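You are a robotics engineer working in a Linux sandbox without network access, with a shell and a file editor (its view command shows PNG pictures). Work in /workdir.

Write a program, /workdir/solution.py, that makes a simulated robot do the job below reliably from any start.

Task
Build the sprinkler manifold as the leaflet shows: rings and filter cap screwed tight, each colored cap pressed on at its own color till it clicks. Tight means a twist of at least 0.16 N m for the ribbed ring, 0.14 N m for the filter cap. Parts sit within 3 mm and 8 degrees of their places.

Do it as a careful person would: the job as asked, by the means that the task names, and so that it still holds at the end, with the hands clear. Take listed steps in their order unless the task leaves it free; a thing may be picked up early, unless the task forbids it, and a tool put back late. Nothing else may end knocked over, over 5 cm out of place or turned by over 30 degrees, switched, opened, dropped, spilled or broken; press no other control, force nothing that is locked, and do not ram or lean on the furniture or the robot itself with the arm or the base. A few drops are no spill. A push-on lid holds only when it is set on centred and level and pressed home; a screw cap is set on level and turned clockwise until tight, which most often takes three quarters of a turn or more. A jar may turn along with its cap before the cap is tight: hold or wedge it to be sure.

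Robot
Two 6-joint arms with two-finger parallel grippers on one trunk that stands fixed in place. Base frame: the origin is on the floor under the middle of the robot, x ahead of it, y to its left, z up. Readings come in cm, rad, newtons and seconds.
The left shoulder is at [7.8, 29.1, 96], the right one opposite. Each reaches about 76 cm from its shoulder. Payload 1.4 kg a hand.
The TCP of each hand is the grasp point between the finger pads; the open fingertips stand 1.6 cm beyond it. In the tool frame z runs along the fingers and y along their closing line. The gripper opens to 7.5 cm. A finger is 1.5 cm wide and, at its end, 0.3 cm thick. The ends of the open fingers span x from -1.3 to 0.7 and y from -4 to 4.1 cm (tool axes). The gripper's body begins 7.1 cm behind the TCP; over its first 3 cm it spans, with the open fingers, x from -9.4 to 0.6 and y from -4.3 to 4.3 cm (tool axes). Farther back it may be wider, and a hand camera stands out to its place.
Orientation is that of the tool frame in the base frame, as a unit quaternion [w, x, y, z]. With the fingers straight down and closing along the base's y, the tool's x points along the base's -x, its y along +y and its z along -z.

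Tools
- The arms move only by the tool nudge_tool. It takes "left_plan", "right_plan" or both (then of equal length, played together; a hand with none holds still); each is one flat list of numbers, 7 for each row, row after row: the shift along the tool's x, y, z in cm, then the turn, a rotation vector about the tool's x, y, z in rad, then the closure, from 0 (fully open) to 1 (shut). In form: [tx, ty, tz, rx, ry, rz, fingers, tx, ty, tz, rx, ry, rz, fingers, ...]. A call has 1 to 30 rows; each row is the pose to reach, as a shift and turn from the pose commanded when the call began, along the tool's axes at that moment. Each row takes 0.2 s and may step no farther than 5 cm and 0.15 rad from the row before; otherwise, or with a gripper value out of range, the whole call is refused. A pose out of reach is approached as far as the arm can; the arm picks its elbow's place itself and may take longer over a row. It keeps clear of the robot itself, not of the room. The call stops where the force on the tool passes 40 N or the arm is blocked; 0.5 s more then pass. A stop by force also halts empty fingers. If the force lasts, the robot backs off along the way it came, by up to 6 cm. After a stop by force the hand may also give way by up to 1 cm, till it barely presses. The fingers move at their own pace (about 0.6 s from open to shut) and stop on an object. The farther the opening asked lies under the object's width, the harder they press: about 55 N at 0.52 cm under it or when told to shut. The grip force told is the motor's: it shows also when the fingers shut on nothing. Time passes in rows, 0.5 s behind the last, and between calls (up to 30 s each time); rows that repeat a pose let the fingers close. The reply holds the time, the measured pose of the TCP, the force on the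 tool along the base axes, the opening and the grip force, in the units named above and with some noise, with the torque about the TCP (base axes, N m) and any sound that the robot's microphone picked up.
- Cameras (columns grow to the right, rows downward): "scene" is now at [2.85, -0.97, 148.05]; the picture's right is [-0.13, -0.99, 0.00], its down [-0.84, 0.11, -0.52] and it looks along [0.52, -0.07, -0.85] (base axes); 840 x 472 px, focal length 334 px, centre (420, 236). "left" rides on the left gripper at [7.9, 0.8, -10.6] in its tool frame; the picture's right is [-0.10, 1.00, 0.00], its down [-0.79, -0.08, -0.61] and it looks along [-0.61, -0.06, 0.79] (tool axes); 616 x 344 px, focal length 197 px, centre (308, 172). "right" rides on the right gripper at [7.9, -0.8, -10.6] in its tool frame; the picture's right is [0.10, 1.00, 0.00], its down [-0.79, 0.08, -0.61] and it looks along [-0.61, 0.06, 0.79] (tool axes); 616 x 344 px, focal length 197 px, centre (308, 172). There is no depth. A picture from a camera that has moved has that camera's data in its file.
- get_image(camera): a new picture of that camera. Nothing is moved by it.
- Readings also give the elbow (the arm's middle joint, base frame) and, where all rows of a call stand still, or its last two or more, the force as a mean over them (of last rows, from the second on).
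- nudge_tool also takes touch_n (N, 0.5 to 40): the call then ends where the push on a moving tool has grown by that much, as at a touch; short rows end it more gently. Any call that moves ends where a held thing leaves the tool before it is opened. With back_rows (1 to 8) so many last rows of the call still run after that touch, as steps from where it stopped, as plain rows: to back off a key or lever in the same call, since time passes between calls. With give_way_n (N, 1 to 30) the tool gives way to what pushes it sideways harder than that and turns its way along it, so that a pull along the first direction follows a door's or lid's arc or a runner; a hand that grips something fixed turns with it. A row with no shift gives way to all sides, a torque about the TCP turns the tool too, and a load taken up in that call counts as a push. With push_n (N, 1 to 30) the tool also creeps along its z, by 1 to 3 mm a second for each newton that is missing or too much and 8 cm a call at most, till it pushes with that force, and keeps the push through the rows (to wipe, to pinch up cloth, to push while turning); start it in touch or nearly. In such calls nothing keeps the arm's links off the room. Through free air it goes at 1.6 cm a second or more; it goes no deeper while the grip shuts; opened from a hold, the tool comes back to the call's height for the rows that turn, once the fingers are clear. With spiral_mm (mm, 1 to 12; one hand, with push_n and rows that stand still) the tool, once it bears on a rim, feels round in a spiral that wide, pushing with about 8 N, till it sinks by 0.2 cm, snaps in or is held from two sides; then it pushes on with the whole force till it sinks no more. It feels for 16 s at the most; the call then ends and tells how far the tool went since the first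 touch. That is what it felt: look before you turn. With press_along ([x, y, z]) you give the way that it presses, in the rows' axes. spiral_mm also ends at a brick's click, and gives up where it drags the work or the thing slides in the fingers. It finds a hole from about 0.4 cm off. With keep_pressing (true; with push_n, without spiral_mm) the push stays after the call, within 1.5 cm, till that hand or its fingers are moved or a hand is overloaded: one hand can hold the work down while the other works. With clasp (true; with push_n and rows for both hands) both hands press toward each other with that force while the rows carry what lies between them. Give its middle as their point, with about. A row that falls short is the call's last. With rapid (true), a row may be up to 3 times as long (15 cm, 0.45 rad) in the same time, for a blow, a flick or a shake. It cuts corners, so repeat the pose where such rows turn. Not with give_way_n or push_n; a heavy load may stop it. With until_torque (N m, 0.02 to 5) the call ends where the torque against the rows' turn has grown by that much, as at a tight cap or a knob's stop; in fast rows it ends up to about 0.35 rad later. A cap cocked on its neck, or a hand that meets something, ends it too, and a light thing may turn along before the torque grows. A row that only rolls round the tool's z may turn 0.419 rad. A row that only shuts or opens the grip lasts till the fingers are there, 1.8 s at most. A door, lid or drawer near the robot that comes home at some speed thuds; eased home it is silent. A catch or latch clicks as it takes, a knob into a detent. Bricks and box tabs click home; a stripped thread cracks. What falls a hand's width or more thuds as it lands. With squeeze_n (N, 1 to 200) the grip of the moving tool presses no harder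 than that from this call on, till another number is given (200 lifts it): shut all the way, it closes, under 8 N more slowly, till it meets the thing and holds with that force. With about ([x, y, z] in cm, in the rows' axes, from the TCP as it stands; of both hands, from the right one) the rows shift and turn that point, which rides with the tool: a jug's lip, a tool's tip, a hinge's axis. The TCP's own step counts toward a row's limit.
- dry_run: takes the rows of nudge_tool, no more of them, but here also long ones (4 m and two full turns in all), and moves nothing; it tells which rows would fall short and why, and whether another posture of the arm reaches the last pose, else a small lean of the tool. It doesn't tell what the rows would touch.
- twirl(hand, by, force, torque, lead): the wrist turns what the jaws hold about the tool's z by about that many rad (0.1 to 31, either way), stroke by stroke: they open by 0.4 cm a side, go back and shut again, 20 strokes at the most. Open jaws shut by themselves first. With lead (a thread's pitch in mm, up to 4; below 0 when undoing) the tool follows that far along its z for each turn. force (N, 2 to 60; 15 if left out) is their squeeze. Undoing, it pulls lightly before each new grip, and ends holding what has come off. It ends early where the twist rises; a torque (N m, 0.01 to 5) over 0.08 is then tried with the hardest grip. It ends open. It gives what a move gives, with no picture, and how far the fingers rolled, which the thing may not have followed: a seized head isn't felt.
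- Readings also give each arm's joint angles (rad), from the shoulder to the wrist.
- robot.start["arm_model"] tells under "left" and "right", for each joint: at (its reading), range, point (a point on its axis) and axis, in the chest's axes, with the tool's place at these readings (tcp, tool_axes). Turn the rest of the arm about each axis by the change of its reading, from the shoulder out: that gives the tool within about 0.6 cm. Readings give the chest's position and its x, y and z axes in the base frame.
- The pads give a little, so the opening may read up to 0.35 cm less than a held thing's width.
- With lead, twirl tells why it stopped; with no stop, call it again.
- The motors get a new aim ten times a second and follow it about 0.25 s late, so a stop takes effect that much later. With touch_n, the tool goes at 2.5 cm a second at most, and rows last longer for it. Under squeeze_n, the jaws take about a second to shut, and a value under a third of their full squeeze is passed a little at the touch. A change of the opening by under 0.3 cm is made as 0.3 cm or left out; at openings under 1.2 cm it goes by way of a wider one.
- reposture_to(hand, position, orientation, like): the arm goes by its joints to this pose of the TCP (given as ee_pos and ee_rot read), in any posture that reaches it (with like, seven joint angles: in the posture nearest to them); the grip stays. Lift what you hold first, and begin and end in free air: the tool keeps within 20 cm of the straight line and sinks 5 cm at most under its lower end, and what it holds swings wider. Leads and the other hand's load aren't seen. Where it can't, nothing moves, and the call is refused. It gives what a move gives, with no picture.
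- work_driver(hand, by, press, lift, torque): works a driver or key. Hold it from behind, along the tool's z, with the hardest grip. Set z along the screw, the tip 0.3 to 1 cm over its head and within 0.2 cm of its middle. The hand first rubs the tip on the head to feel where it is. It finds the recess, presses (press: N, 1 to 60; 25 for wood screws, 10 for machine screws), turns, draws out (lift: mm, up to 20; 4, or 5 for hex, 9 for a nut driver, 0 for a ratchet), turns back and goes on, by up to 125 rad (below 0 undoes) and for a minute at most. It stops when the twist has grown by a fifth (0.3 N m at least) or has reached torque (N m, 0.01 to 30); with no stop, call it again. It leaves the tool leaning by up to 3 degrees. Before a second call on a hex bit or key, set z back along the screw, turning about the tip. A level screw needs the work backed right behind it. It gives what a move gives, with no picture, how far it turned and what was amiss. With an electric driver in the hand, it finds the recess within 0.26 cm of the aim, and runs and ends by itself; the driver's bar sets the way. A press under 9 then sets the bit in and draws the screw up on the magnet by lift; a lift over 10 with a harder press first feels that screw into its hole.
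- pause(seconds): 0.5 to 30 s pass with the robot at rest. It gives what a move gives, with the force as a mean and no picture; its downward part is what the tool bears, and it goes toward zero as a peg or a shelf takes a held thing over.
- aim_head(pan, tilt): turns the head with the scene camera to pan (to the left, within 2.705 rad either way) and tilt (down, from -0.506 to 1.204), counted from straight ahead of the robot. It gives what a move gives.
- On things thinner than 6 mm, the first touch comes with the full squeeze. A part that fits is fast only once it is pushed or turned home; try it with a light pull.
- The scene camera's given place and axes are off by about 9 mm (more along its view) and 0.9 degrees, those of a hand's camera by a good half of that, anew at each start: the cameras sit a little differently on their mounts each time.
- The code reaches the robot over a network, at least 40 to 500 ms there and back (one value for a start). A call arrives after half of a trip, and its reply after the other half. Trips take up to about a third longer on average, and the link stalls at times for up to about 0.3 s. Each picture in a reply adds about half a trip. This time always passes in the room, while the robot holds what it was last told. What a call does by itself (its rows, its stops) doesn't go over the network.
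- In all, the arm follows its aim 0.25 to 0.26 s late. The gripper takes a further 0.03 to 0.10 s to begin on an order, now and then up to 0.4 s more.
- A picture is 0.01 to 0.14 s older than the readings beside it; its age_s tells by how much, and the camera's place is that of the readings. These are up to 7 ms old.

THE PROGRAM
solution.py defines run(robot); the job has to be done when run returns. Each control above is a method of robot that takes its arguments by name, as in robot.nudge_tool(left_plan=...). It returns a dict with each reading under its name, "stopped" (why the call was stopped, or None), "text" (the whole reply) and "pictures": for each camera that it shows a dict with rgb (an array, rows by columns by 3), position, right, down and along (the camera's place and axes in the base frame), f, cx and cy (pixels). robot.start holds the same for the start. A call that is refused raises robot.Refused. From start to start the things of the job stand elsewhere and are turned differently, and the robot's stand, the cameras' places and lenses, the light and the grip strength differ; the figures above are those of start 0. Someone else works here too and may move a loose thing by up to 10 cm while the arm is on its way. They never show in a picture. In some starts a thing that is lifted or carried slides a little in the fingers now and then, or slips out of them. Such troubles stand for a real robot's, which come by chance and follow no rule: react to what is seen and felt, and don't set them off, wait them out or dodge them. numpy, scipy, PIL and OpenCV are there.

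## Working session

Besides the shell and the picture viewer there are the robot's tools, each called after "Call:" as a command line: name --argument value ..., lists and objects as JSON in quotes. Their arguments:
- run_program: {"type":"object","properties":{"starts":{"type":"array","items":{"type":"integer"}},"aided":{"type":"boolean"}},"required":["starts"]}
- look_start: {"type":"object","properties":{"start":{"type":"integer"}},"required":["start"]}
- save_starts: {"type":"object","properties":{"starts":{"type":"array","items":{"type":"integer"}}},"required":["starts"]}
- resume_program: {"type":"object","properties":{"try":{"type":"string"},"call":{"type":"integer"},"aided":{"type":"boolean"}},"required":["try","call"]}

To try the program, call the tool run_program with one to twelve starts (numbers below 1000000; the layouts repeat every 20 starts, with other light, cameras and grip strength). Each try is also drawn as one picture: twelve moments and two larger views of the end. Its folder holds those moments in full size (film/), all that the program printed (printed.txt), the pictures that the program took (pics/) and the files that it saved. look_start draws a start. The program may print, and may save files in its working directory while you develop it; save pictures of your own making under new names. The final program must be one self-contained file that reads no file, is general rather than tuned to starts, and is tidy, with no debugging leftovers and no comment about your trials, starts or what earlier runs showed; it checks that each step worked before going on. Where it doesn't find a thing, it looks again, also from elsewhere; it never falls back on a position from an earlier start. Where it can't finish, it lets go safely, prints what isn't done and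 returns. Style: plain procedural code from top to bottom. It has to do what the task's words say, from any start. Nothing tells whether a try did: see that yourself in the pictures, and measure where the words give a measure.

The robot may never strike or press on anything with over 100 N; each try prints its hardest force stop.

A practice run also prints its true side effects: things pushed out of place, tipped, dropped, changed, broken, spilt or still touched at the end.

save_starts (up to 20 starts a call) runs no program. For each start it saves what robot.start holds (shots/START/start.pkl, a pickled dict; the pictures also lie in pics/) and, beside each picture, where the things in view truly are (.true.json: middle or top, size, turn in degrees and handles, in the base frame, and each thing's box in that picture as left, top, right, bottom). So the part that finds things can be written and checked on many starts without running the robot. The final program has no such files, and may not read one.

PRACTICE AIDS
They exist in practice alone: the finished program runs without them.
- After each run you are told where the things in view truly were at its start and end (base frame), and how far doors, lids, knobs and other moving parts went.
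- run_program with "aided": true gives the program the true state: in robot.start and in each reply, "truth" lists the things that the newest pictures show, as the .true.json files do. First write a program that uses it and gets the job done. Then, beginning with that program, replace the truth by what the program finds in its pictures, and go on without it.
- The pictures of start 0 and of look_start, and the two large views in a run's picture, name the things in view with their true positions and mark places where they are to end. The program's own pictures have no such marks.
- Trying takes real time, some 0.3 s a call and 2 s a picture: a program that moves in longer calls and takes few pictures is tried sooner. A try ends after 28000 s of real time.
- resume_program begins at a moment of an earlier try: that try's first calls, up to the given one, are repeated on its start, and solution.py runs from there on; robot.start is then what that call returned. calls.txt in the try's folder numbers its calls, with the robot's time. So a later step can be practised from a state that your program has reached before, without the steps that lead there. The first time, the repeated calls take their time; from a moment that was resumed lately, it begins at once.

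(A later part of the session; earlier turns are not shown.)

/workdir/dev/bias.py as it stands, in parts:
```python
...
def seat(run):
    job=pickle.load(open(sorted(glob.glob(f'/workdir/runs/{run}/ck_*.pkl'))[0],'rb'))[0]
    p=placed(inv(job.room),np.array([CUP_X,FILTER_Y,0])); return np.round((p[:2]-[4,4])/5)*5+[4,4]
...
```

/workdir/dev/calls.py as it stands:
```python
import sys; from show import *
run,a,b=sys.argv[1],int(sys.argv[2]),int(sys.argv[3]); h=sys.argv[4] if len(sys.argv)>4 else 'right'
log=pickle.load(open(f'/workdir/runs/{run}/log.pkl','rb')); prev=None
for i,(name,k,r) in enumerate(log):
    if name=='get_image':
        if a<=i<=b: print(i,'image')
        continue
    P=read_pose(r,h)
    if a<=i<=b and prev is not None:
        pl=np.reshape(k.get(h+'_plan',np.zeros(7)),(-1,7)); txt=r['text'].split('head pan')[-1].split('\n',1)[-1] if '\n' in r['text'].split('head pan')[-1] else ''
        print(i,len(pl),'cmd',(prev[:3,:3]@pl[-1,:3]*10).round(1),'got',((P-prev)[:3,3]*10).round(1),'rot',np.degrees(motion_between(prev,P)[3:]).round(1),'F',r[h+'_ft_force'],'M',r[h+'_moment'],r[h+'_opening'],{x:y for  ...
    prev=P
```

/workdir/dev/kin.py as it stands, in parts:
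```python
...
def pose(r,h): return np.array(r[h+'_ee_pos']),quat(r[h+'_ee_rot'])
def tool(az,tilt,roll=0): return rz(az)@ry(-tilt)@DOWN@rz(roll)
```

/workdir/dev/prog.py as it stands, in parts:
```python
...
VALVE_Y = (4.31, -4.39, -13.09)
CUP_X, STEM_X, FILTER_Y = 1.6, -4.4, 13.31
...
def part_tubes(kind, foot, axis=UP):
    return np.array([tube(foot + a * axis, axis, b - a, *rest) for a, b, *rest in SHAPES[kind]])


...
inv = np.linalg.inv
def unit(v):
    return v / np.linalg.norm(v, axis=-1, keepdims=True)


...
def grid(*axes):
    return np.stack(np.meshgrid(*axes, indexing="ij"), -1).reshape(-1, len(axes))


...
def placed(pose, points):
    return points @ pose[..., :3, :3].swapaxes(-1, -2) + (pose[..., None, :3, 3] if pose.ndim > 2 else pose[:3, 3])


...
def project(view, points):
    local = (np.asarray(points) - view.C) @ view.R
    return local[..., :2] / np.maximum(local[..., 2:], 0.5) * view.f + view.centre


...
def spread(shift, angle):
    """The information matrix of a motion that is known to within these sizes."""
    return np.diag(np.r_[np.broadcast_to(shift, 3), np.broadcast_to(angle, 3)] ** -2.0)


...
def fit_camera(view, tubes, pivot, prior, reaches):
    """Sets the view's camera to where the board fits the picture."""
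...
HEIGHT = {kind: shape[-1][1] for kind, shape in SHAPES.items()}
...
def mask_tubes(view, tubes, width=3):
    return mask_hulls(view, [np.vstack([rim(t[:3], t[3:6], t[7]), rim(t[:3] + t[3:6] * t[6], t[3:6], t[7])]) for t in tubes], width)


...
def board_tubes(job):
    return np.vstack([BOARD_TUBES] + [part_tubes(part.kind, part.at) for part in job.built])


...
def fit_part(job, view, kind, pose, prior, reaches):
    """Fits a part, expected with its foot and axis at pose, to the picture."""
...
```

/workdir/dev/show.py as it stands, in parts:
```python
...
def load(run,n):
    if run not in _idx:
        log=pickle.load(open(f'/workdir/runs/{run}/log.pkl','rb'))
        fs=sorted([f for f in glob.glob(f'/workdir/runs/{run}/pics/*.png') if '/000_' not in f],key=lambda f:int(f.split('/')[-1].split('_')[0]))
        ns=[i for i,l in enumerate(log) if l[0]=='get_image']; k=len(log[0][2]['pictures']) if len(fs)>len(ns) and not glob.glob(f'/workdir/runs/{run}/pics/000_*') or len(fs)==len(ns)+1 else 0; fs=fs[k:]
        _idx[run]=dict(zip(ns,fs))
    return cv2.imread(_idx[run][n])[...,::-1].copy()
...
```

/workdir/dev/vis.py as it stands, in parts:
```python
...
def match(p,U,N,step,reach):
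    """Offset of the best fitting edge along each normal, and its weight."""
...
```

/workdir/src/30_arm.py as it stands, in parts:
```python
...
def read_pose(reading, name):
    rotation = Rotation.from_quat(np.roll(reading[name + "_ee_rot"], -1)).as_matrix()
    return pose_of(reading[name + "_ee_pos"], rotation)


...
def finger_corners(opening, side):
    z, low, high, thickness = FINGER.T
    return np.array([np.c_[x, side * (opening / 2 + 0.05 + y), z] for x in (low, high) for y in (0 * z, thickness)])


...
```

View /workdir/pics/m1.png

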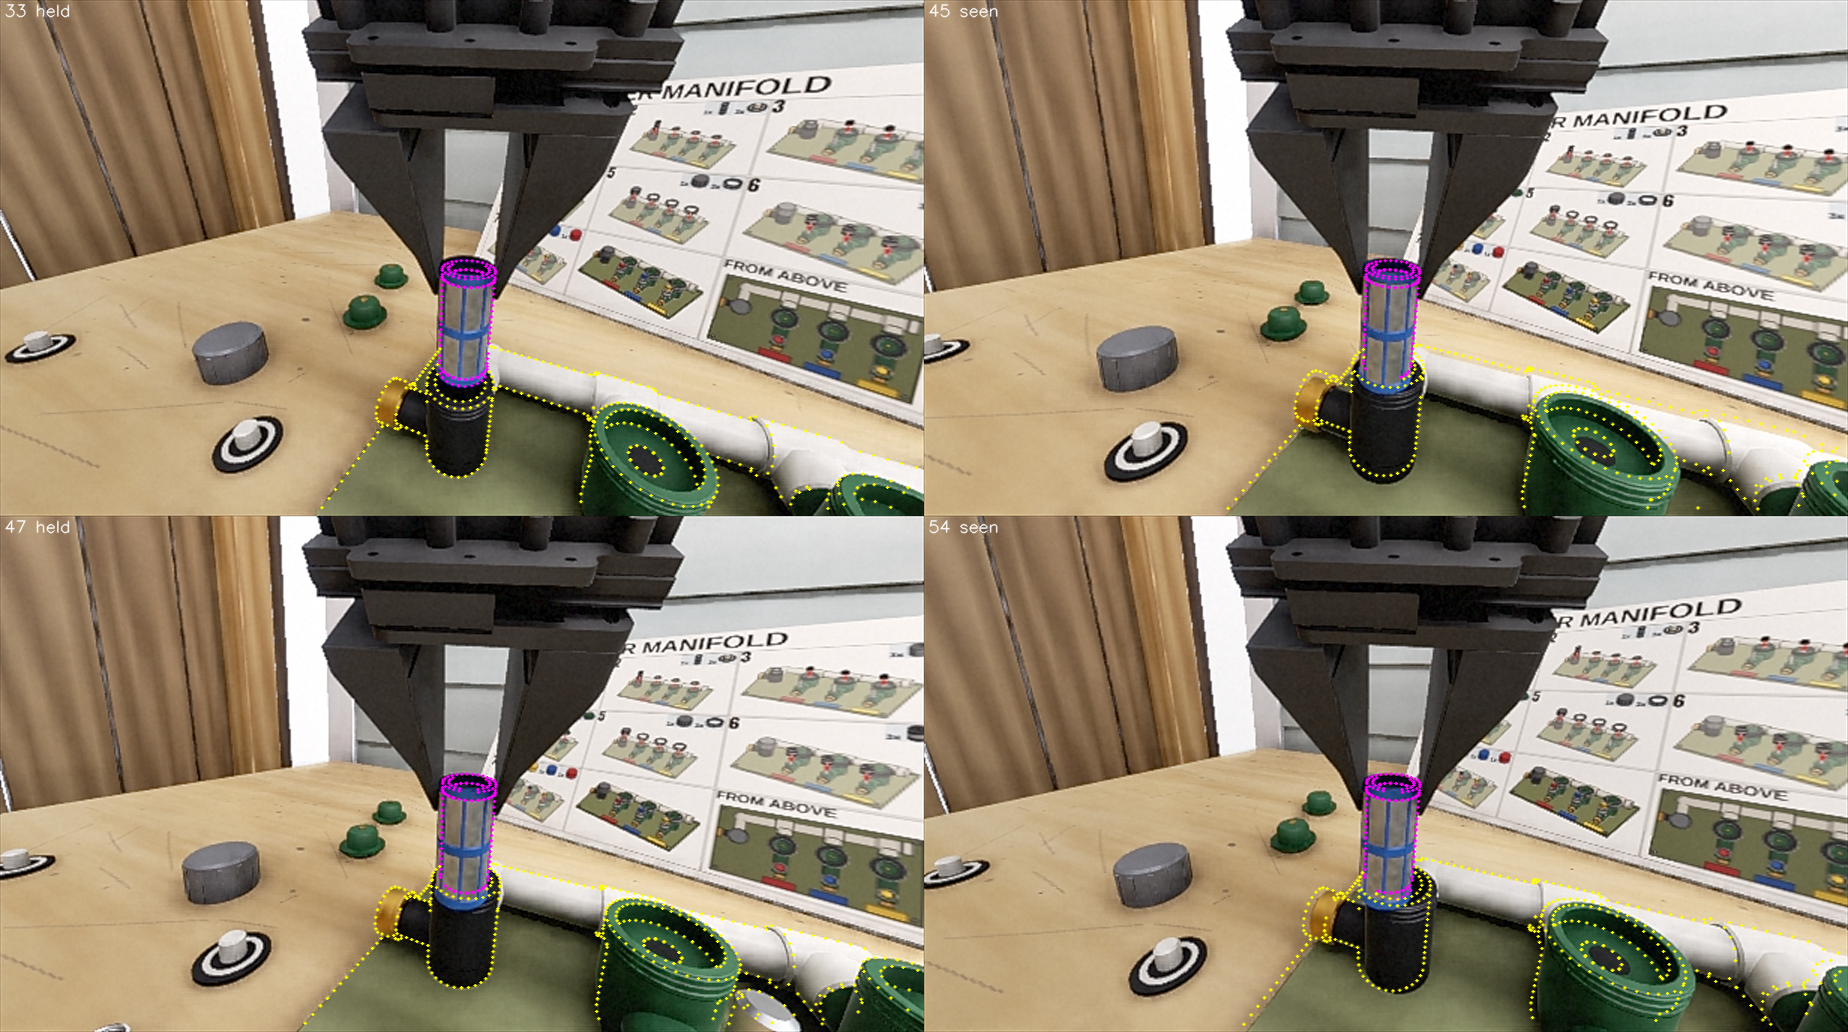

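```bash
cd /workdir/dev && cat bias.py; python3 bias.py held 026_start12 | cut -c1-200 | head; python3 calls.py 026_start12 32 48 right 70 | cut -c1-230
```

```text
import sys; from show import *
import collections
def seat(run):
    job=pickle.load(open(sorted(glob.glob(f'/workdir/runs/{run}/ck_*.pkl'))[0],'rb'))[0]
    p=placed(inv(job.room),np.array([CUP_X,FILTER_Y,0])); return np.round((p[:2]-[4,4])/5)*5+[4,4]
if __name__=='__main__':
  R=collections.defaultdict(list)
  for run in sys.argv[2:]:
    S=seat(run)
    for r in pickle.load(open(f'/workdir/runs/{run}/notes.pkl','rb')):
        if r['tag'] in sys.argv[1].split(',') and 'truth' in r:
            t=r['truth']; P=r['fit'].pose if 'fit' in r else r['foot']; k=r['kind']
            if P[2,3]<2: continue
            if np.abs(P[:2,3]).max()>14.5: continue
            h=t['size'][2] if t['tilt']==0 else None
            mid=P[:3,3]+P[:3,2]*HEIGHT[k]/2
            T=np.r_[np.array(t['centre'][:2])-S+[CUP_X,FILTER_Y],np.mean(t['foot_top_z'])-74.0]
            if np.linalg.norm(mid-T)>1.5: continue
            R[k.split()[-1],run[9:],r['arm'][0]].append(np.r_[mid-T,t['tilt'],np.degrees(np.arccos(P[2,2])),np.arccos(-r['tool'][2,2]),r['tool'][2,3]-P[2,3]])
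  for k in sorted(R):
    a=np.array(R[k]); print(*k,len(a),a[:,:3].mean(0),a[:,3:5].mean(0).round(0),a[:,5].mean().round(2),end=' | ')
screen 12 r 3 [ 0.76  0.19 -0.29] [2. 5.] 0.65 | 
32 15 cmd [  50.  -265.1   52.7] got [  49.8 -265.5   54.8] rot [  0.2  -0.  -26.3] F [0.2, -0.4, 1.3] M [-0.01, 0.02, -0.01] 2.37  
33 image
34 3 cmd [-0.5  0.3 -9.2] got [ -1.8  -0.1 -10.7] rot [ 0.9 -2.6 -0.1] F [3.6, 1.1, -0.7] M [-0.02, 0.0, 0.0] 2.37  
35 3 cmd [0.7 0.7 0.6] got [-0.1  0.   0. ] rot [0. 0. 0.] F [3.1, 1.9, -1.0] M [0.02, 0.0, -0.02] 2.37  
36 image
37 3 cmd [-0.9 -0.7  0.1] got [0.2 0.4 0.9] rot [ 0.  -0.1 -0. ] F [2.5, -1.0, -0.1] M [0.02, 0.0, 0.03] 2.37  
38 3 cmd [0.5 0.5 0.6] got [0.1 1.9 0.9] rot [ 0.1 -0.1  0. ] F [-0.9, 0.1, -0.8] M [0.02, 0.05, 0.03] 2.37  
39 3 cmd [ 0.1 -0.8 -0.3] got [ 0.9 -1.3  0.6] rot [0. 0. 0.] F [1.3, 0.8, 0.1] M [-0.02, -0.02, -0.02] 2.37  
40 3 cmd [-0.4  0.4 -0.4] got [0. 0. 0.] rot [0. 0. 0.] F [0.6, -0.4, 0.9] M [0.0, -0.02, 0.03] 2.37  
41 3 cmd [ 0.   0.  -2.1] got [-0.1 -0.7 -2.5] rot [ 0.   0.  -0.1] F [-0.8, -0.4, 1.5] M [0.03, 0.0, 0.02] 2.37  
42 3 cmd [ 0.   0.  -2.1] got [-0.2  0.  -1.4] rot [0. 0. 0.] F [-0.6, 0.2, 1.1] M [-0.01, 0.0, -0.01] 2.37  
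43 3 cmd [ 0.   0.  -2.1] got [-0.3  1.6 -2. ] rot [-0.  -0.   0.1] F [-0.9, -1.4, 3.5] M [-0.02, 0.11, 0.02] 2.37  
44 3 cmd [ 0. -0.  0.] got [-0.9 -0.3 -2.3] rot [ 0.9 -4.4 -0.4] F [-2.3, 0.1, 7.7] M [-0.03, 0.03, -0.02] 2.37 {'push_n': 6, 'spiral_mm': 4, 'press_along': [0.5602353901749475, -0.0006432076405143823, 0.8283332022075751]} 
45 image
46 3 cmd [-2.8  0.   8.9] got [-8.8 -1.1  1.4] rot [ 0.7 -2.   0. ] F [0.6, -1.0, 0.4] M [0.06, -0.1, 0.01] 2.37  
47 image
48 3 cmd [ 1.3  0.2 -4.5] got [ 3.  -0.3 -1.2] rot [-1.   3.9 -0.2] F [-3.2, -1.1, 8.4] M [0.01, 0.09, 0.0] 2.37  
```

```bash
cd /workdir/dev && cat > depth.py <<'E'
import sys; from show import *
from bias import seat
import collections
def rebuild(run,r):
    v=vw(load(run,r['n']),r['cam'],r['f']); T=r['tool']
    for corners in (finger_corners(r['opening'], -1), finger_corners(r['opening'], 1), grid([-9.4, 0.9], [-5, 5], [-6.3, -9])):
        cv2.fillConvexPoly(v.hidden, cv2.convexHull(project(v, placed(T,corners.reshape(-1, 3))).astype(np.int32)), 1)
    v.hidden=cv2.dilate(v.hidden,np.ones((5,5)))
    return v,SimpleNamespace(built=[SimpleNamespace(kind=k,at=a) for k,a in r['built']])
def cases(runs,tags=('held',)):
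  for run in runs:
    if not glob.glob(f'/workdir/runs/{run}/ck_*.pkl'): continue
    S=seat(run)
    for r in pickle.load(open(f'/workdir/runs/{run}/notes.pkl','rb')):
        if r['tag'] in tags and 'truth' in r:
            t=r['truth']; P=r['fit'].pose if 'fit' in r else r['foot']; k=r['kind']
            if P[2,3]<4 or np.abs(P[:2,3]).max()>14.5: continue
            T=np.r_[np.array(t['centre'][:2])-S+[CUP_X,FILTER_Y],np.mean(t['foot_top_z'])-74.0]
            if np.linalg.norm(P[:3,3]+P[:3,2]*HEIGHT[k]/2-T)>1.5: continue
            yield run,r,P,T
if __name__=='__main__':
  R=collections.defaultdict(list)
  for run,r,P,T in cases(sys.argv[1:]):
    k=r['kind']; v,job=rebuild(run,r); s=unit(P[:3,3]-v.C); tool=r['tool'][:3,:3]
    prior=np.zeros((6,6)); prior[:3,:3]=np.eye(3)/0.6**2; prior[3:,3:]=tool@np.diag(np.array([0.01,0.03,0.01])**-2)@tool.T
    f=fit_part(job,v,k,P,prior,(4,3,2,2)); m=lambda P:P[:3,3]+P[:3,2]*HEIGHT[k]/2
    C=inv(f.information+prior)[:3,:3]
    R[k.split()[-1] if 'filter' not in k else 'filter'].append([(m(P)-T)@s,(m(f.pose)-T)@s,np.sqrt(s@C@s),f.share])
  for k,a in R.items():
    a=np.array(a); print(k,len(a),'old',a[:,0].mean().round(2),a[:,0].std().round(2),'free',a[:,1].mean().round(2),a[:,1].std().round(2),'sig',a[:,2].mean().round(2),'share',a[:,3].mean().round(2)); print('   ',a[:14,0].round(1),a[:14,1].round(1))
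E
python3 depth.py $(cd ../runs; ls -d 026* 025*) | cut -c1-220
```

```text
screen 11 old 0.22 0.37 free 0.04 0.18 sig 0.05 share 0.75
    [-0.1 -0.1  0.7  0.9  0.8 -0.   0.  -0.   0.   0.1  0. ] [-0.1 -0.1 -0.1 -0.   0.6 -0.  -0.  -0.   0.1  0.1 -0. ]
diaphragm 21 old 0.09 0.08 free 0.05 0.1 sig 0.1 share 0.85
    [ 0.1  0.1  0.1  0.1  0.2  0.1  0.   0.   0.1 -0.1  0.1  0.  -0.   0.2] [ 0.1  0.   0.2  0.   0.1 -0.1  0.  -0.1  0.1 -0.1  0.   0.  -0.   0.2]
bonnet 8 old -0.06 0.04 free -0.09 0.04 sig 0.07 share 0.81
    [ 0.  -0.1 -0.  -0.1 -0.1 -0.  -0.1 -0.1] [-0.  -0.1 -0.1 -0.1 -0.1 -0.  -0.1 -0.2]
ring 6 old 0.04 0.12 free -0.01 0.11 sig 0.06 share 0.84
    [ 0.1  0.   0.1 -0.1 -0.1  0.2] [ 0.1 -0.   0.1 -0.2 -0.1  0. ]
coil 6 old 0.04 0.02 free 0.0 0.04 sig 0.06 share 0.89
    [0.1 0.  0.  0.  0.  0.1] [ 0.  -0.   0.1 -0.1  0.  -0. ]
cap 6 old 0.13 0.09 free -0.09 0.2 sig 0.17 share 0.79
    [0.3 0.1 0.1 0.1 0.1 0.3] [ 0.3 -0.  -0.1 -0.3 -0.1 -0.3]
filter 1 old 0.08 0.0 free 0.08 0.0 sig 0.05 share 0.94
    [0.1] [0.1]
```

```bash
cd /workdir/dev && cat > tz.py <<'E'
import sys; from depth import *
R=collections.defaultdict(list)
for run in sys.argv[1:]:
    last=None
    for r in pickle.load(open(f'/workdir/runs/{run}/notes.pkl','rb')):
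        if r['tag']!='table' or r['fit'].share<0.4: continue
        k=r['kind']; v,job=rebuild(run,r); P=r['fit'].pose
        f=fit_part(job,v,k,P,spread(1.0,0.002),(4,3,2,2)); C=inv(f.information+spread(1.0,.002))
        if last is None or r['tool'][2,3]>last+2 or lk!=k: R[k.split()[-1] if 'filter' not in k else 'filter'].append([f"{run[9:]}{r['arm'][0]}@{r['n']} {P[:2,3].round()} t{np.arccos(min(1,-r['tool'][2,2])):.1f}"])
        last,lk=r['tool'][2,3],k
        R[k.split()[-1] if 'filter' not in k else 'filter'][-1].append((f.pose[2,3],np.sqrt(C[2,2])))
pickle.dump(R,open('/tmp/tz.pkl','wb'))
for k,L in R.items():
    first=np.array([l[1] for l in L]); lastz=np.array([l[-1] for l in L])
    print(k,len(L),'first',first.mean(0),first[:,0].std().round(2),'last',lastz.mean(0),lastz[:,0].std().round(2),'diff',(first-lastz)[:,0].std().round(2))
    for l in L:
        if abs(l[-1][0]-np.median(lastz[:,0]))>0.3: print('    ',l[0],np.array(l[1:])[:,0])
E
python3 tz.py $(cd ../runs; ls -d 026*) | cut -c1-160
```

```text
screen 12 first [0.09 0.05] 0.13 last [-0.08  0.02] 0.18 diff 0.18
     12r@17 [-4. 40.] t0.6 [0.3  0.27 0.26 0.23 0.29]
     12r@131 [-20. -30.] t0.2 [ 0.03 -0.09 -0.33 -0.37 -0.43]
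diaphragm 38 first [0.6  0.06] 0.19 last [0.37 0.06] 0.18 diff 0.1
     14l@133 [-16.  41.] t0.1 [0.93 0.94 0.76]
     3r@49 [-10.  25.] t0.2 [0.91 0.76 0.7 ]
     3l@143 [19. 32.] t0.8 [ 0.18  0.04 -0.05 -0.04]
     3r@163 [-6. 24.] t0.2 [0.97 0.85 0.77]
spring 17 first [-0.14  0.16] 0.31 last [-0.04  0.09] 0.15 diff 0.34
     0r@319 [14. -7.] t0.6 [-0.11 -0.4 ]
bonnet 22 first [0.14 0.05] 0.11 last [0.12 0.03] 0.11 diff 0.04
filter 2 first [-0.01  0.04] 0.1 last [-0.07  0.02] 0.09 diff 0.01
ring 7 first [0.21 0.04] 0.13 last [0.19 0.02] 0.13 diff 0.03
coil 8 first [-0.01  0.06] 0.08 last [0.06 0.02] 0.11 diff 0.07
cap 7 first [-0.32  0.19] 0.19 last [-0.14  0.09] 0.25 diff 0.17
     3r@1097 [-19.  -9.] t0.0 [-0.    0.42]
```

```bash
cd /workdir/runs && awk '$1>=142 && $1<=175' 026_start6/notes.txt | grep -v stock | cut -c1-190 | head -20; cd ../dev; python3 calls.py 026_start6 143 160 left 70 | cut -c1-200; cd ../runs;  awk '$1>=371 && $1<=420' 026_start14/notes.txt | grep -v stock | cut -c1-190 | head -20; cd ../dev; python3 calls.py 026_start14 372 392 left 70 | cut -c1-200
```

```text
142 placed diaphragm [ 1.54 -4.47  5.22] d [-0.06 -0.08  0.02] [ 0. -0. -0.] 190 0.71 T [48.9, -18.8] 5.2 0
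142 == checkpoint 3 t 216.0
142 stage diaphragm [-17.  17.   0.] 2.584348791709562
143 take diaphragm left [ 9.77 24.55  0.  ] 0.4
145 table diaphragm [ 9.87 24.73  0.01] d [ 0.14 -0.04  0.01] [-0. -0. -0.] 197 0.74 T [57.3, 10.1] 0.0 0
150 table diaphragm [ 9.99 24.47  0.02] d [ 0.12 -0.27  0.02] [-0. -0.  0.] 217 0.71 T [57.3, 10.1] 0.0 0
155 table diaphragm [10.02 24.23  0.  ] d [ 0.03 -0.24  0.  ] [ 0. -0. -0.] 38 0.14 T [57.0, 10.1] -0.3 21
155 recover 2.86 None
157 take diaphragm right [10.04 24.6   0.  ] 0.8
160 table diaphragm [10.18 24.57  0.02] d [-0.09 -0.16  0.02] [ 0. -0. -0.] 206 0.69 T [57.4, 10.1] 0.0 0
163 table diaphragm [10.25 24.6   0.02] d [0.07 0.03 0.02] [ 0.  -0.1 -0. ] 194 0.58 T [57.4, 10.1] 0.0 0
165 table diaphragm [10.25 24.6   0.  ] d [0. 0. 0.] [0. 0. 0.] 0 0.0 T [57.4, 10.1] 0.0 0
165 recover 2.91 None
168 take diaphragm right [ 9.77 24.55  0.  ] 0.8
171 table diaphragm [10.17 24.57  0.02] d [-0.12 -0.15  0.02] [ 0. -0. -0.] 205 0.69 T [57.4, 10.1] 0.0 0
175 table diaphragm [10.25 24.6   0.02] d [0.08 0.03 0.02] [ 0. -0. -0.] 196 0.59 T [57.4, 10.1] 0.0 0
143 1 cmd [0. 0. 0.] got [0. 0. 0.] rot [0. 0. 0.] F [0.5, 0.4, -0.2] M [-0.02, 0.04, 0.01] 2.86  
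144 27 cmd [ 412.4 -372.1 -182.2] got [ 411.6 -374.4 -181.3] rot [  6.8 -20.1 -80.8] F [1.9, -0.8, 1.2] M [0.03, 0.02, 0.01] 2.86  
145 image
146 7 cmd [  1.7   1.9 -41.5] got [  1.1   1.2 -39.4] rot [-0.   0.   0.2] F [-0.8, -0.7, 0.9] M [0.01, 0.02, 0.04] 2.86  
147 3 cmd [ 1.9 -1.9  2.1] got [ 2.2 -1.7  1.2] rot [-0.  -0.1 -0.1] F [-2.4, 1.4, 0.8] M [-0.01, -0.04, 0.01] 2.86  
148 3 cmd [ 0. -0. -0.] got [0.1 0.  0. ] rot [0. 0. 0.] F [-4.0, 1.3, 0.2] M [0.0, 0.0, -0.03] 2.86  
149 3 cmd [-0. -0.  0.] got [0. 0. 0.] rot [0. 0. 0.] F [-1.1, 0.5, 0.6] M [-0.02, -0.01, -0.01] 2.86  
150 image
151 5 cmd [ -2.7   1.1 -22.2] got [ -2.1   1.1 -18.5] rot [-0.1  0.7 -0. ] F [0.7, -1.1, 7.0] M [0.02, -0.05, 0.02] 2.86  
152 3 cmd [ 1.9 -1.9  2.1] got [ 0.2 -0.9  0.4] rot [0.2 0.3 0. ] F [-4.2, 1.8, 3.5] M [0.01, -0.05, 0.0] 2.86  
153 3 cmd [-0.  0. -0.] got [0. 0. 0.] rot [0. 0. 0.] F [-4.9, 0.9, 4.2] M [0.03, -0.06, 0.01] 2.86  
154 3 cmd [ 0. -0.  0.] got [0. 0. 0.] rot [0. 0. 0.] F [-3.3, 1.9, 4.3] M [0.04, -0.06, -0.01] 2.86  
155 image
156 28 cmd [-411.3  375.4  244.9] got [-413.2  373.5  239.7] rot [-6.1 19.1 80.6] F [1.7, 3.0, 1.5] M [-0.03, 0.0, -0.07] 2.86  
157 image
158 1 cmd [0. 0. 0.] got [-0.2 -0.3 -0.1] rot [-0.  -0.2 -0. ] F [1.3, 0.8, -0.2] M [-0.03, 0.01, -0.02] 2.86  
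159 1 cmd [0. 0. 0.] got [0. 0. 0.] rot [0. 0. 0.] F [1.3, 1.7, 1.2] M [0.01, 0.03, -0.01] 2.86  
160 image
371 placed bonnet [ 1.6  -4.4   5.64] d [-0.   -0.01  0.  ] [-0. -0.  0.] 72 0.88 T [43.9, -13.7] 5.6 0
371 == checkpoint 9 t 642.1
371 stage bonnet [-15.5  17.    0. ] 2.1764996163918675
372 take bonnet left [18.59 28.63  0.  ] 0.4
374 table bonnet [18.71 29.13  0.01] d [-0.01  0.08  0.01] [ 0. -0. -0.] 126 0.98 T [61.2, 19.4] 0.0 0
379 table bonnet [18.63 29.    0.01] d [-0.09 -0.13  0.01] [ 0. -0. -0.] 153 0.99 T [61.2, 19.4] 0.0 0
384 table bonnet [18.67 29.    0.  ] d [0.04 0.   0.  ] [ 0. -0.  0.] 160 0.94 T [61.3, 19.5] 0.0 0
389 table bonnet [18.73 29.48  0.  ] d [0.06 0.48 0.  ] [ 0. -0.  0.] 157 0.95 T [61.3, 20.0] 0.0 0
394 table bonnet [18.77 29.56  0.01] d [0.04 0.08 0.01] [ 0. -0.  0.] 160 0.93 T [61.3, 20.0] 0.0 0
394 recover 4.79 None
396 stage bonnet [-17.  11.   0.] 2.0814911668783878
396 take bonnet left [18.84 29.13  0.  ] 0.45
398 table bonnet [18.82 29.65  0.  ] d [ 0.07 -0.03  0.  ] [ 0. -0.  0.] 125 0.97 T [61.3, 20.0] 0.0 0
403 table bonnet [18.77 29.57  0.01] d [-0.05 -0.08  0.01] [ 0. -0.  0.] 163 0.96 T [61.3, 20.0] 0.0 0
408 table bonnet [18.82 29.59  0.  ] d [0.05 0.02 0.  ] [ 0. -0. -0.] 163 0.94 T [61.4, 20.0] 0.0 0
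413 table bonnet [18.9  29.72  0.02] d [0.08 0.13 0.02] [ 0. -0. -0.] 175 0.93 T [61.4, 20.1] 0.0 0
418 table bonnet [18.92 29.81  0.  ] d [0.02 0.09 0.  ] [ 0. -0. -0.] 165 0.94 T [61.5, 20.2] 0.0 0
418 recover 4.79 None
420 stage bonnet [-17.  11.   0.] 2.0814911668783878
420 take bonnet left [19.05 29.43  0.  ] 0.45
372 1 cmd [0. 0. 0.] got [0. 0. 0.] rot [0. 0. 0.] F [0.3, 0.0, -0.1] M [0.03, -0.03, 0.01] 3.57  stops so far: 1, the hardest at 40 N
373 22 cmd [ 444.4 -292.  -170.2] got [ 443.1 -291.5 -168.3] rot [  8.9 -25.1 -67.6] F [-3.7, 1.2, 0.3] M [0.0, -0.02, -0.01] 4.79  stops so far: 1, the hardest at 40 N
374 image
375 7 cmd [  1.    4.9 -40. ] got [  1.5   4.5 -40.2] rot [0.1 0.1 0.2] F [-0.3, 0.0, 1.0] M [0.02, 0.02, 0.01] 4.79  stops so far: 1, the hardest at 40 N
376 3 cmd [ 2. -2.  2.] got [ 2.8 -2.5  2.4] rot [-0.  -0.4 -0. ] F [-3.2, 1.3, -0.3] M [0.01, -0.04, 0.06] 4.79  stops so far: 1, the hardest at 40 N
377 3 cmd [-0.  0.  0.] got [0. 0. 0.] rot [0. 0. 0.] F [-3.1, 0.3, -0.1] M [-0.01, -0.08, -0.01] 4.79  stops so far: 1, the hardest at 40 N
378 3 cmd [-0.  0. -0.] got [0. 0. 0.] rot [0. 0. 0.] F [-2.9, 1.1, 1.1] M [0.02, -0.03, -0.01] 4.79  stops so far: 1, the hardest at 40 N
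379 image
380 5 cmd [ -2.9   0.7 -22. ] got [ -4.2   0.4 -21.8] rot [-0.2  0.4 -0.2] F [0.0, -0.2, 1.0] M [-0.02, 0.04, 0.02] 4.79  stops so far: 1, the hardest at 40 N
381 3 cmd [ 2. -2.  2.] got [ 2.7 -1.7  1.2] rot [ 0.  -0.1 -0.1] F [-2.9, 0.6, 1.1] M [0.01, 0.0, -0.01] 4.79  stops so far: 1, the hardest at 40 N
382 3 cmd [ 0.  0. -0.] got [0.1 0.  0.1] rot [0. 0. 0.] F [-3.7, 1.2, 0.0] M [-0.01, -0.03, -0.01] 4.79  stops so far: 1, the hardest at 40 N
383 3 cmd [-0. -0.  0.] got [0. 0. 0.] rot [0. 0. 0.] F [-3.2, 0.1, 0.8] M [-0.03, -0.01, 0.01] 4.79  stops so far: 1, the hardest at 40 N
384 image
385 3 cmd [-1.6  2.  -2. ] got [-2.4  1.5 -3. ] rot [-0.1  0.2  0.1] F [1.8, -1.4, 0.3] M [-0.01, 0.05, 0.02] 4.79  stops so far: 1, the hardest at 40 N
386 3 cmd [ 2. -2.  2.] got [ 2.9 -1.6  3. ] rot [-0.  -0.3 -0.1] F [-3.6, 1.4, 1.0] M [-0.01, -0.03, -0.05] 4.79  stops so far: 1, the hardest at 40 N
387 3 cmd [ 0.  0. -0.] got [0. 0. 0.] rot [0. 0. 0.] F [-3.1, -0.7, 1.2] M [-0.03, 0.0, -0.04] 4.79  stops so far: 1, the hardest at 40 N
388 3 cmd [ 0.  0. -0.] got [0. 0. 0.] rot [0. 0. 0.] F [-3.6, -0.1, 1.1] M [0.03, -0.02, -0.01] 4.79  stops so far: 1, the hardest at 40 N
389 image
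390 3 cmd [-1.3  6.9 -2.1] got [-3.3  7.2 -4.7] rot [0.3 0.6 0.2] F [3.5, -1.2, -0.4] M [0.0, 0.01, -0.03] 4.79  stops so far: 1, the hardest at 40 N
391 3 cmd [ 2. -2.  2.] got [ 3.9 -2.4  4.5] rot [-0.  -0.6 -0.1] F [-3.3, -0.1, 0.3] M [0.0, -0.01, 0.04] 4.79  stops so far: 1, the hardest at 40 N
392 3 cmd [ 0. -0.  0.] got [0. 0. 0.] rot [0. 0. 0.] F [-2.5, 0.1, 0.3] M [0.0, -0.04, -0.03] 4.79  stops so far: 1, the hardest at 40 N
```

```bash
cd /workdir/dev && grep -B1 -A1 reposture ../runs/026_start3/calls.txt | head; cat > refit.py <<'E'
import sys; from depth import *
import copy,time
R=collections.defaultdict(list)
for run in sys.argv[1:]:
    for r in pickle.load(open(f'/workdir/runs/{run}/notes.pkl','rb')):
        if r['tag'] not in ('seen','landed'): continue
        v,job=rebuild(run,r); k=r['kind']; P=r['foot']; v=mask_tubes(v,part_tubes(k,P[:3,3],P[:3,2]),7); T=board_tubes(job); pv=r['tool'][:3,3]
        a=copy.copy(v); fa=fit_camera(a,T,pv,spread(.4,.015),(2,)); b=copy.copy(v); t=time.time(); fb=fit_camera(b,T,pv,spread(.6,.04),(9,6,4,3,2)); t=time.time()-t
        R[k.split()[-1]].append((fa.share,fb.share))
        if np.linalg.norm(fb.motion[:3])>0.12 or fa.share<.55: print(run[9:],r['n'],k,fa.count,round(fa.share,2),fb.count,round(fb.share,2),fb.motion[:3],np.degrees(fb.motion[3:]).round(1),round(t,2))
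for k,a in R.items(): print(k,len(a),np.mean(a,0),np.min(a,0))
E
python3 refit.py $(cd ../runs; ls -d 026*) | cut -c1-160
```

```text
125 185.7 s nudge_tool
126 186.4 s reposture_to
127 190.7 s nudge_tool
--
137 216.7 s nudge_tool
138 217.5 s reposture_to
139 221.7 s nudge_tool
10 47 screen 236 0.32 507 0.7 [-0.16 -0.18 -0.01] [-0.1 -0.  -0.2] 0.07
12 45 screen 72 0.21 263 0.79 [-0.12 -0.08 -0.25] [-0.   0.4 -0. ] 0.05
12 54 screen 116 0.34 251 0.75 [ 0.05 -0.3  -0.13] [-0.1 -0.2 -0.4] 0.04
14 339 bonnet 236 0.3 495 0.63 [-0.17 -0.06 -0.16] [ 0.1  0.2 -0.1] 0.09
screen 11 [0.59 0.71] [0.21 0.63]
diaphragm 20 [0.68 0.68] [0.58 0.58]
spring 11 [0.68 0.68] [0.62 0.62]
bonnet 8 [0.61 0.66] [0.3  0.58]
cap 8 [0.72 0.73] [0.68 0.69]
ring 6 [0.63 0.63] [0.57 0.58]
coil 6 [0.66 0.66] [0.58 0.59]
```

```bash
cd /workdir/dev && cat > lowers.py <<'E'
import sys; from show import *
for run in sys.argv[2:]:
    log=pickle.load(open(f'/workdir/runs/{run}/log.pkl','rb')); N=pickle.load(open(f'/workdir/runs/{run}/notes.pkl','rb'))
    for r in N:
        if r['tag']=='above' and r['kind'].split()[-1] in sys.argv[1].split(','):
            h=r['arm']; z0=read_pose(log[r['n']][2],h)[2,3] if log[r['n']][0]!='get_image' else None; o=[]
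            if z0 is None: continue
            for name,k,rep in log[r['n']+1:]:
                if name=='get_image': break
                F=rep.get(h+'_mean force',rep[h+'_ft_force'])
                o.append(f"{'@' if 'push_n' in k else 't' if 'touch_n' in k else ''}{read_pose(rep,h)[2,3]-z0+r['foot'][2,3]:.2f}/{F[2]:.0f}")
            print(run[9:],h[0],r['kind'][:3],(r['foot'][:2,3]-np.array([min([CUP_X,STEM_X],key=lambda x:abs(x-r['foot'][0,3])),min(list(VALVE_Y)+[FILTER_Y],key=lambda y:abs(y-r['foot'][1,3]))])).round(2),' '.join(o))
E
python3 lowers.py screen,diaphragm,spring,bonnet,coil,cap $(cd ../runs; ls -d 026*) | sort -k3,3 | cut -c1-170
```

```text
17 r blu [ 0.   -0.07] 8.78/1 8.63/1 8.50/1 8.30/1 8.16/1 7.96/1 7.84/4 7.81/8
3 r blu [-0.02  0.02] 8.73/1 8.52/0 8.33/2 8.09/1 7.93/4 7.89/7
14 l bon [-0.02  0.06] 6.16/0 6.01/1 5.63/1 5.62/5 @5.52/8
14 r bon [-0.   -0.03] 6.10/0 5.96/1 5.72/1 5.62/5 @5.57/8
17 r bon [-0.01  0.06] 6.19/0 6.04/0 5.81/1 5.67/1 5.62/3 5.58/8
17 r bon [-0.07  0.05] 6.12/0 5.96/1 5.79/1 5.64/1 5.60/6
17 r bon [0.02 0.13] 6.16/1 5.96/1 5.75/1 5.63/3 5.59/3 5.55/9
3 r bon [ 0.11 -0.04] 6.11/-1 5.94/1 5.75/1 5.69/3 5.66/6
3 r bon [-0.05 -0.04] 6.13/0 5.92/0 5.78/1 5.69/7 @5.58/8
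3 r bon [-0.3  -0.08] 6.26/8 @5.92/8
17 r coi [ 0.04 -0.13] 8.73/1 8.49/0 8.35/1 8.12/0 t5.20/-0 4.92/0 4.82/3 4.78/8
17 r coi [-0.09 -0.11] 8.73/2 8.54/1 8.30/1 8.11/1 t5.15/1 4.99/1 4.81/2 4.78/5
17 r coi [-0.15  0.01] 8.67/1 8.54/1 8.32/1 8.00/1 t5.28/1 5.04/1 4.92/2 4.77/1 4.73/4 4.63/14
3 r coi [ 0.12 -0.06] 8.71/0 8.59/0 8.35/0 8.14/0 t5.28/1 5.02/1 4.89/0 4.78/5
3 r coi [-0.01  0.04] 8.76/1 8.59/1 8.40/1 8.16/0 t5.11/1 4.87/1 4.80/6
3 r coi [-0.21 -0.12] 8.82/2 8.77/6 @4.89/6
0 r dia [-0.07 -0.05] 6.15/0 5.99/-0 5.93/1 5.78/1 5.40/-1 5.26/1 5.18/5
0 r dia [0.01 0.05] 6.01/0 5.93/1 5.68/1 5.43/1 5.28/1 5.18/1 5.16/5
0 r dia [0.07 0.07] 6.15/-0 5.99/1 5.76/1 5.57/1 5.38/1 5.17/4 5.11/8
10 r dia [-0.23  0.13] 6.13/1 5.93/1 5.65/1 5.34/1 5.17/1 5.08/4
10 r dia [-0.26  0.05] 6.15/1 6.05/1 6.01/5 @5.95/8
10 r dia [-1.12 -0.08] 6.12/7 @6.04/8
10 r dia [-2.36  0.58] 6.07/11 @5.98/8
14 l dia [ 0.02 -0.05] 6.24/1 6.03/2 5.96/5 @4.96/7
14 r dia [-0.01  0.1 ] 6.26/1 6.05/0 5.87/1 5.65/1 5.35/0 5.23/1 5.18/4 5.12/7
14 r dia [0.01 0.03] 6.30/1 6.09/1 5.85/1 5.65/1 5.46/1 5.30/3 5.26/4
17 r dia [ 0.02 -0.  ] 6.17/0 6.12/1 5.68/0 5.56/1 5.35/0 5.20/3 5.17/4 5.12/8
17 r dia [-0.11  0.02] 6.03/1 5.87/0 5.75/0 5.52/1 5.35/1 5.22/2 5.17/6
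17 r dia [0.01 0.01] 6.18/1 5.97/2 5.91/3 5.64/1 5.46/1 5.26/1 5.10/1 5.04/4
3 r dia [ 0.01 -0.02] 6.32/1 6.02/1 5.83/1 5.57/1 5.37/1 5.26/4
3 r dia [ 0.02 -0.02] 6.26/1 5.91/1 5.76/1 5.56/0 5.38/1 5.16/1 5.07/3 5.04/6
3 r dia [-0.04 -0.02] 6.30/1 6.09/1 5.88/1 5.67/1 5.44/1 5.21/1 5.09/5
6 r dia [ 0.03 -0.01] 6.22/1 6.02/1 5.85/2 5.65/1 5.49/1 5.27/1 5.07/1 4.99/5
6 r dia [-0.02 -0.03] 6.24/1 5.99/1 5.74/1 5.56/0 5.36/1 5.16/1 5.12/7
9 r dia [-0.01  0.07] 6.25/1 6.06/1 5.91/1 5.46/0 5.38/1 5.26/2 5.12/3 5.08/6
9 r dia [0.02 0.04] 6.25/1 6.03/1 5.83/1 5.64/2 5.46/1 5.31/2 5.18/4 5.13/6
17 r red [-0.    0.03] 8.88/1 8.63/1 8.53/2 8.27/1 8.05/1 7.82/1 7.78/3 7.74/6
3 r red [-0.1   0.01] 8.62/0 8.48/1 8.27/0 8.04/1 7.92/4 7.89/7
0 l scr [-0.07 -0.  ] 6.13/1 5.89/1 5.72/0 5.57/0 t2.84/1 2.62/1 2.44/1 2.26/3 2.21/5
10 l scr [-0.03  0.13] 6.29/-0 6.20/4 6.16/6 @2.30/6
12 r scr [-0.01 -0.05] 6.18/1 6.04/1 5.84/4 @5.61/8
12 r scr [-0.35 -0.12] 5.90/10 @5.89/8
12 r scr [0.01 0.4 ] 5.97/10 @6.02/8
14 l scr [0.03 0.02] 6.28/0 6.04/1 5.88/1 5.67/1 t2.72/1 2.48/1 2.29/1 2.21/5
17 l scr [-0.1   0.08] 6.19/4 6.00/1 5.71/0 5.49/0 t2.57/0 2.57/-0 2.29/1 2.22/3 2.18/3 2.12/7
3 r scr [-0.07 -0.  ] 6.23/1 6.03/1 5.86/1 5.65/1 t2.80/2 2.47/1 2.31/1 2.22/5
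6 l scr [-0.07 -0.03] 6.26/1 6.16/1 6.10/6 @5.80/7
6 l scr [-0.27  0.22] 5.94/0 5.72/1 5.58/1 5.31/2 t2.92/4 2.84/4
9 r scr [ 0. -0.] 6.21/1 5.97/1 5.77/1 5.64/0 t2.76/1 2.51/1 2.32/0 2.19/1 2.15/5
0 r spr [-0.17 -0.18] 6.82/2 6.59/0 6.48/1 6.20/1 5.98/0 5.74/1 5.62/1 5.55/7
0 r spr [-0.22 -0.25] 6.75/-1 6.71/3 6.60/3 6.45/4 t5.75/1 5.50/2 5.45/4 5.41/4
14 r spr [-0.01 -0.06] 6.96/1 6.71/1 6.66/2 6.49/3 t5.73/1 5.66/1 5.47/4
14 r spr [-0.06  0.08] 6.84/0 6.65/1 6.53/2 6.23/1 6.02/1 5.80/1 5.62/1 5.42/2 5.38/5
14 r spr [-0.12  0.08] 7.05/1 6.81/1 6.70/3 6.62/6 @5.54/5
17 r spr [-0.06 -0.02] 6.83/0 6.73/1 6.66/4 @5.52/5
17 r spr [-0.12 -0.09] 7.00/1 6.66/1 6.46/0 6.21/0 6.11/1 5.92/1 5.75/0 5.60/1 5.51/4 5.46/7
17 r spr [-0.2   0.01] 6.88/1 6.80/4 6.47/1 6.27/1 6.06/1 5.89/1 5.70/1 5.62/6
3 r spr [-0.06  0.01] 6.76/0 6.66/4 @5.51/6
3 r spr [-0.06 -0.01] 6.94/1 6.75/0 6.63/3 6.56/8 @5.48/6
3 r spr [-0.11 -0.06] 6.80/1 6.71/1 6.57/2 6.40/1 t5.83/0 5.63/1 5.49/3 5.45/6
17 r yel [ 0.02 -0.02] 8.76/1 8.58/1 8.36/1 8.21/1 7.96/1 7.85/6
3 r yel [-0.09 -0.06] 8.61/1 8.38/1 8.21/1 8.09/1 7.84/1 7.74/7
```

```bash
cd /workdir/dev && cat > texts.py <<'E'
import sys,pickle,glob,re,collections
C=collections.defaultdict(list)
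for pat in sys.argv[1:]:
  for f in sorted(glob.glob(f'/workdir/runs/{pat}/log.pkl')):
    for i,(n,k,r) in enumerate(pickle.load(open(f,'rb'))):
        if n=='start': continue
        t=r.get('text','')
        for l in t.split('\n'):
            if re.match(r'(t:|left_|right_|chest|head pan|stops so far)',l) or not l.strip(): continue
            C[re.sub(r'-?[\d.]+','#',re.sub('left hand|right hand','H',l))[:170]].append(f.split('/')[-2]+f':{i}')
for k,v in sorted(C.items(),key=lambda x:-len(x[1])): print(len(v),v[-1],k)
E
python3 texts.py '02*' '01*' | cut -c1-220 | head -40
```

```text
6895 019_start1:170 right joints allow a turn about the tool's z of: [#, #]
2576 019_start1:172 taken
1336 019_start1:27 left joints allow a turn about the tool's z of: [#, #]
49 021_start6:71 H out of reach, approached as far as the arm can: row # (row #: the arm would meet the robot's body; short by # cm and # rad)
29 013_start1:74 stopped in row # (H): the force on the tool changed by as much as was asked; the commanded pose now lies on the row's line, as far along as the tool got
16 019_start1:136 stopped in row # (H): the torque grew by the amount asked; the commanded pose is now the measured one
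16 026_start3:926 the right tool went since the first touch: [#, #, #]
10 018_start1:73 heard: snap
9 026_start3:926 stopped in row # (H): it sank and bears again, or is held from two sides; the commanded pose is now the measured one
4 026_start6:48 the left tool went since the first touch: [#, #, #]
3 026_start3:788 stopped in row # (H): the force on the tool passed its limit at # N (the readings are from after the stop); the commanded pose is now the measured one
3 026_start3:1006 stopped in row # (H): the arm was blocked (hand on something outside); the commanded pose is now the measured one
2 026_start3:828 H out of reach, approached as far as the arm can: row # (row #: the arm can't take that pose from this posture; short by # cm and # rad)
```

```bash
cd /workdir/runs && awk '$1>=191 && $1<=203' 026_start3/notes.txt | grep -v stock | cut -c1-170 | head -8; awk '$1>=251 && $1<=280' 026_start14/notes.txt | grep -v stock| cut -c1-170 | head; awk '$1<=25' 026_start6/notes.txt | grep -v stock| cut -c1-170 | head; awk '$1>=48 && $1<=85' 026_start0/notes.txt | grep -v stock| cut -c1-170 | head; awk '$1<=29' 026_start9/notes.txt | grep -v stock| cut -c1-170 | head
```

```text
191 placed diaphragm [  1.54 -13.1    5.23] d [-0.06 -0.01  0.03] [ 0. -0. -0.] 228 0.84 T [49.0, -32.4] 5.2 0
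191 == checkpoint 4 t 301.1
191 take spring right [-15.68  24.23   0.  ] 0.15
193 table spring [-15.78  24.38   0.  ] d [0.01 0.05 0.  ] [ 0.  0. -0.] 62 1.0 T [31.7, 5.0] 0.0 0
196 table spring [-15.78  24.38   0.  ] d [0. 0. 0.] [0. 0. 0.] 0 0.0 T [34.6, -4.6] 0.0 0
196 recover 3.44 None
199 take spring right [-16.71   0.13   0.  ] 0.15
201 table spring [-16.63   0.35   0.  ] d [0.17 0.02 0.  ] [-0. -0.  0.] 58 0.94 T [30.8, -19.1] 0.0 0
251 placed spring [ 1.52 -4.36  5.5 ] d [0. 0. 0.] [0. 0. 0.] 0 0.0 T [43.9, -13.6] 5.6 0
251 == checkpoint 6 t 403.6
259 stage spring [-17.  17.   0.] -inf
259 stage spring [-17.  17.   0.] -inf
259 stage spring [-17.  17.   0.] -inf
259 stage spring [-17.  17.   0.] -inf
270 take spring left [ 1.06 57.9   0.  ] 0.8
272 recover 3.44 None
274 take spring right [-21.56   2.5    0.  ] 0.2
276 table spring [-21.52   2.72   0.  ] d [0.11 0.01 0.  ] [-0.  0.  0.] 59 0.97 T [21.0, -6.7] 0.0 0
3 ['red cap', 'blue cap', 'yellow cap'] [ 21. -24.] [22. 18.]
3 == checkpoint 0 t 8.6
15 learned left 6 [ 0.1  0.9  0.5 -4.5  0.3 -1.2] [73, 75, 64, 63, 67, 75]
15 take screen left [11.74 46.03  0.  ] 0.25
17 table screen [11.39 46.08 -0.  ] d [-0.08  0.05 -0.  ] [0. 0. 0.] 170 0.79 T [58.8, 31.4] 0.0 0
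22 table screen [11.73 46.11  0.  ] d [0.34 0.03 0.  ] [ 0.  0. -0.] 33 0.11 T [58.8, 31.4] 0.0 0
22 recover 4.21 None
25 take screen left [11.74 46.03  0.  ] 0.4
48 placed screen [ 1.55 13.4   2.3 ] d [-0.05  0.09  0.  ] [-0. -0. -0.] 127 0.77 T [54.1, -1.0] 2.2 0
48 == checkpoint 1 t 79.1
61 learned right 6 [-0.1  0.3  1.4  1.2  2.1 -0.1] [68, 70, 73, 70, 73, 77]
61 take diaphragm right [-3.18 28.29  0.  ] 0.65
63 recover 2.91 None
66 stage diaphragm [-15.5  21.5   0. ] 2.950000000000003
66 take diaphragm left [-4.17 35.54  0.  ] 0.05
68 table diaphragm [-4.2  35.62  0.01] d [-0.12  0.01  0.01] [-0. -0. -0.] 218 0.81 T [48.3, 21.3] 0.0 0
72 table diaphragm [-4.25 35.62  0.02] d [-0.05  0.    0.02] [-0. -0. -0.] 221 0.72 T [48.3, 21.3] 0.0 0
76 table diaphragm [-4.27 35.61  0.02] d [-0.02 -0.01  0.02] [-0. -0.  0.] 230 0.86 T [48.3, 21.3] 0.0 0
3 ['red cap', 'blue cap', 'yellow cap'] [ 20. -14.] [21. 28.]
3 stage coil [-18.5 -41.5   0. ] 1.9432043075561527
15 learned right 6 [-0.2  0.3  0.6 -0.  -2.7 -1.1] [74, 68, 76, 73, 67, 76]
15 take coil right [15.51 -6.2   0.  ] 0.85
17 table coil [15.39 -6.25  0.01] d [-0.11 -0.05  0.01] [-0.  0.  0.] 199 0.86 T [72.6, -25.4] 0.0 0
22 table coil [15.39 -6.23  0.  ] d [-0.01  0.02  0.  ] [-0. -0. -0.] 27 0.33 T [72.6, -25.4] 0.0 0
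27 table coil [15.39 -6.23  0.  ] d [0. 0. 0.] [0. 0. 0.] 0 0.0 T [72.6, -25.4] 0.0 0
27 recover 4.4 None
29 == checkpoint 0 t 50.0
29 take screen right [-7.63 23.51  0.  ] 0.5
```

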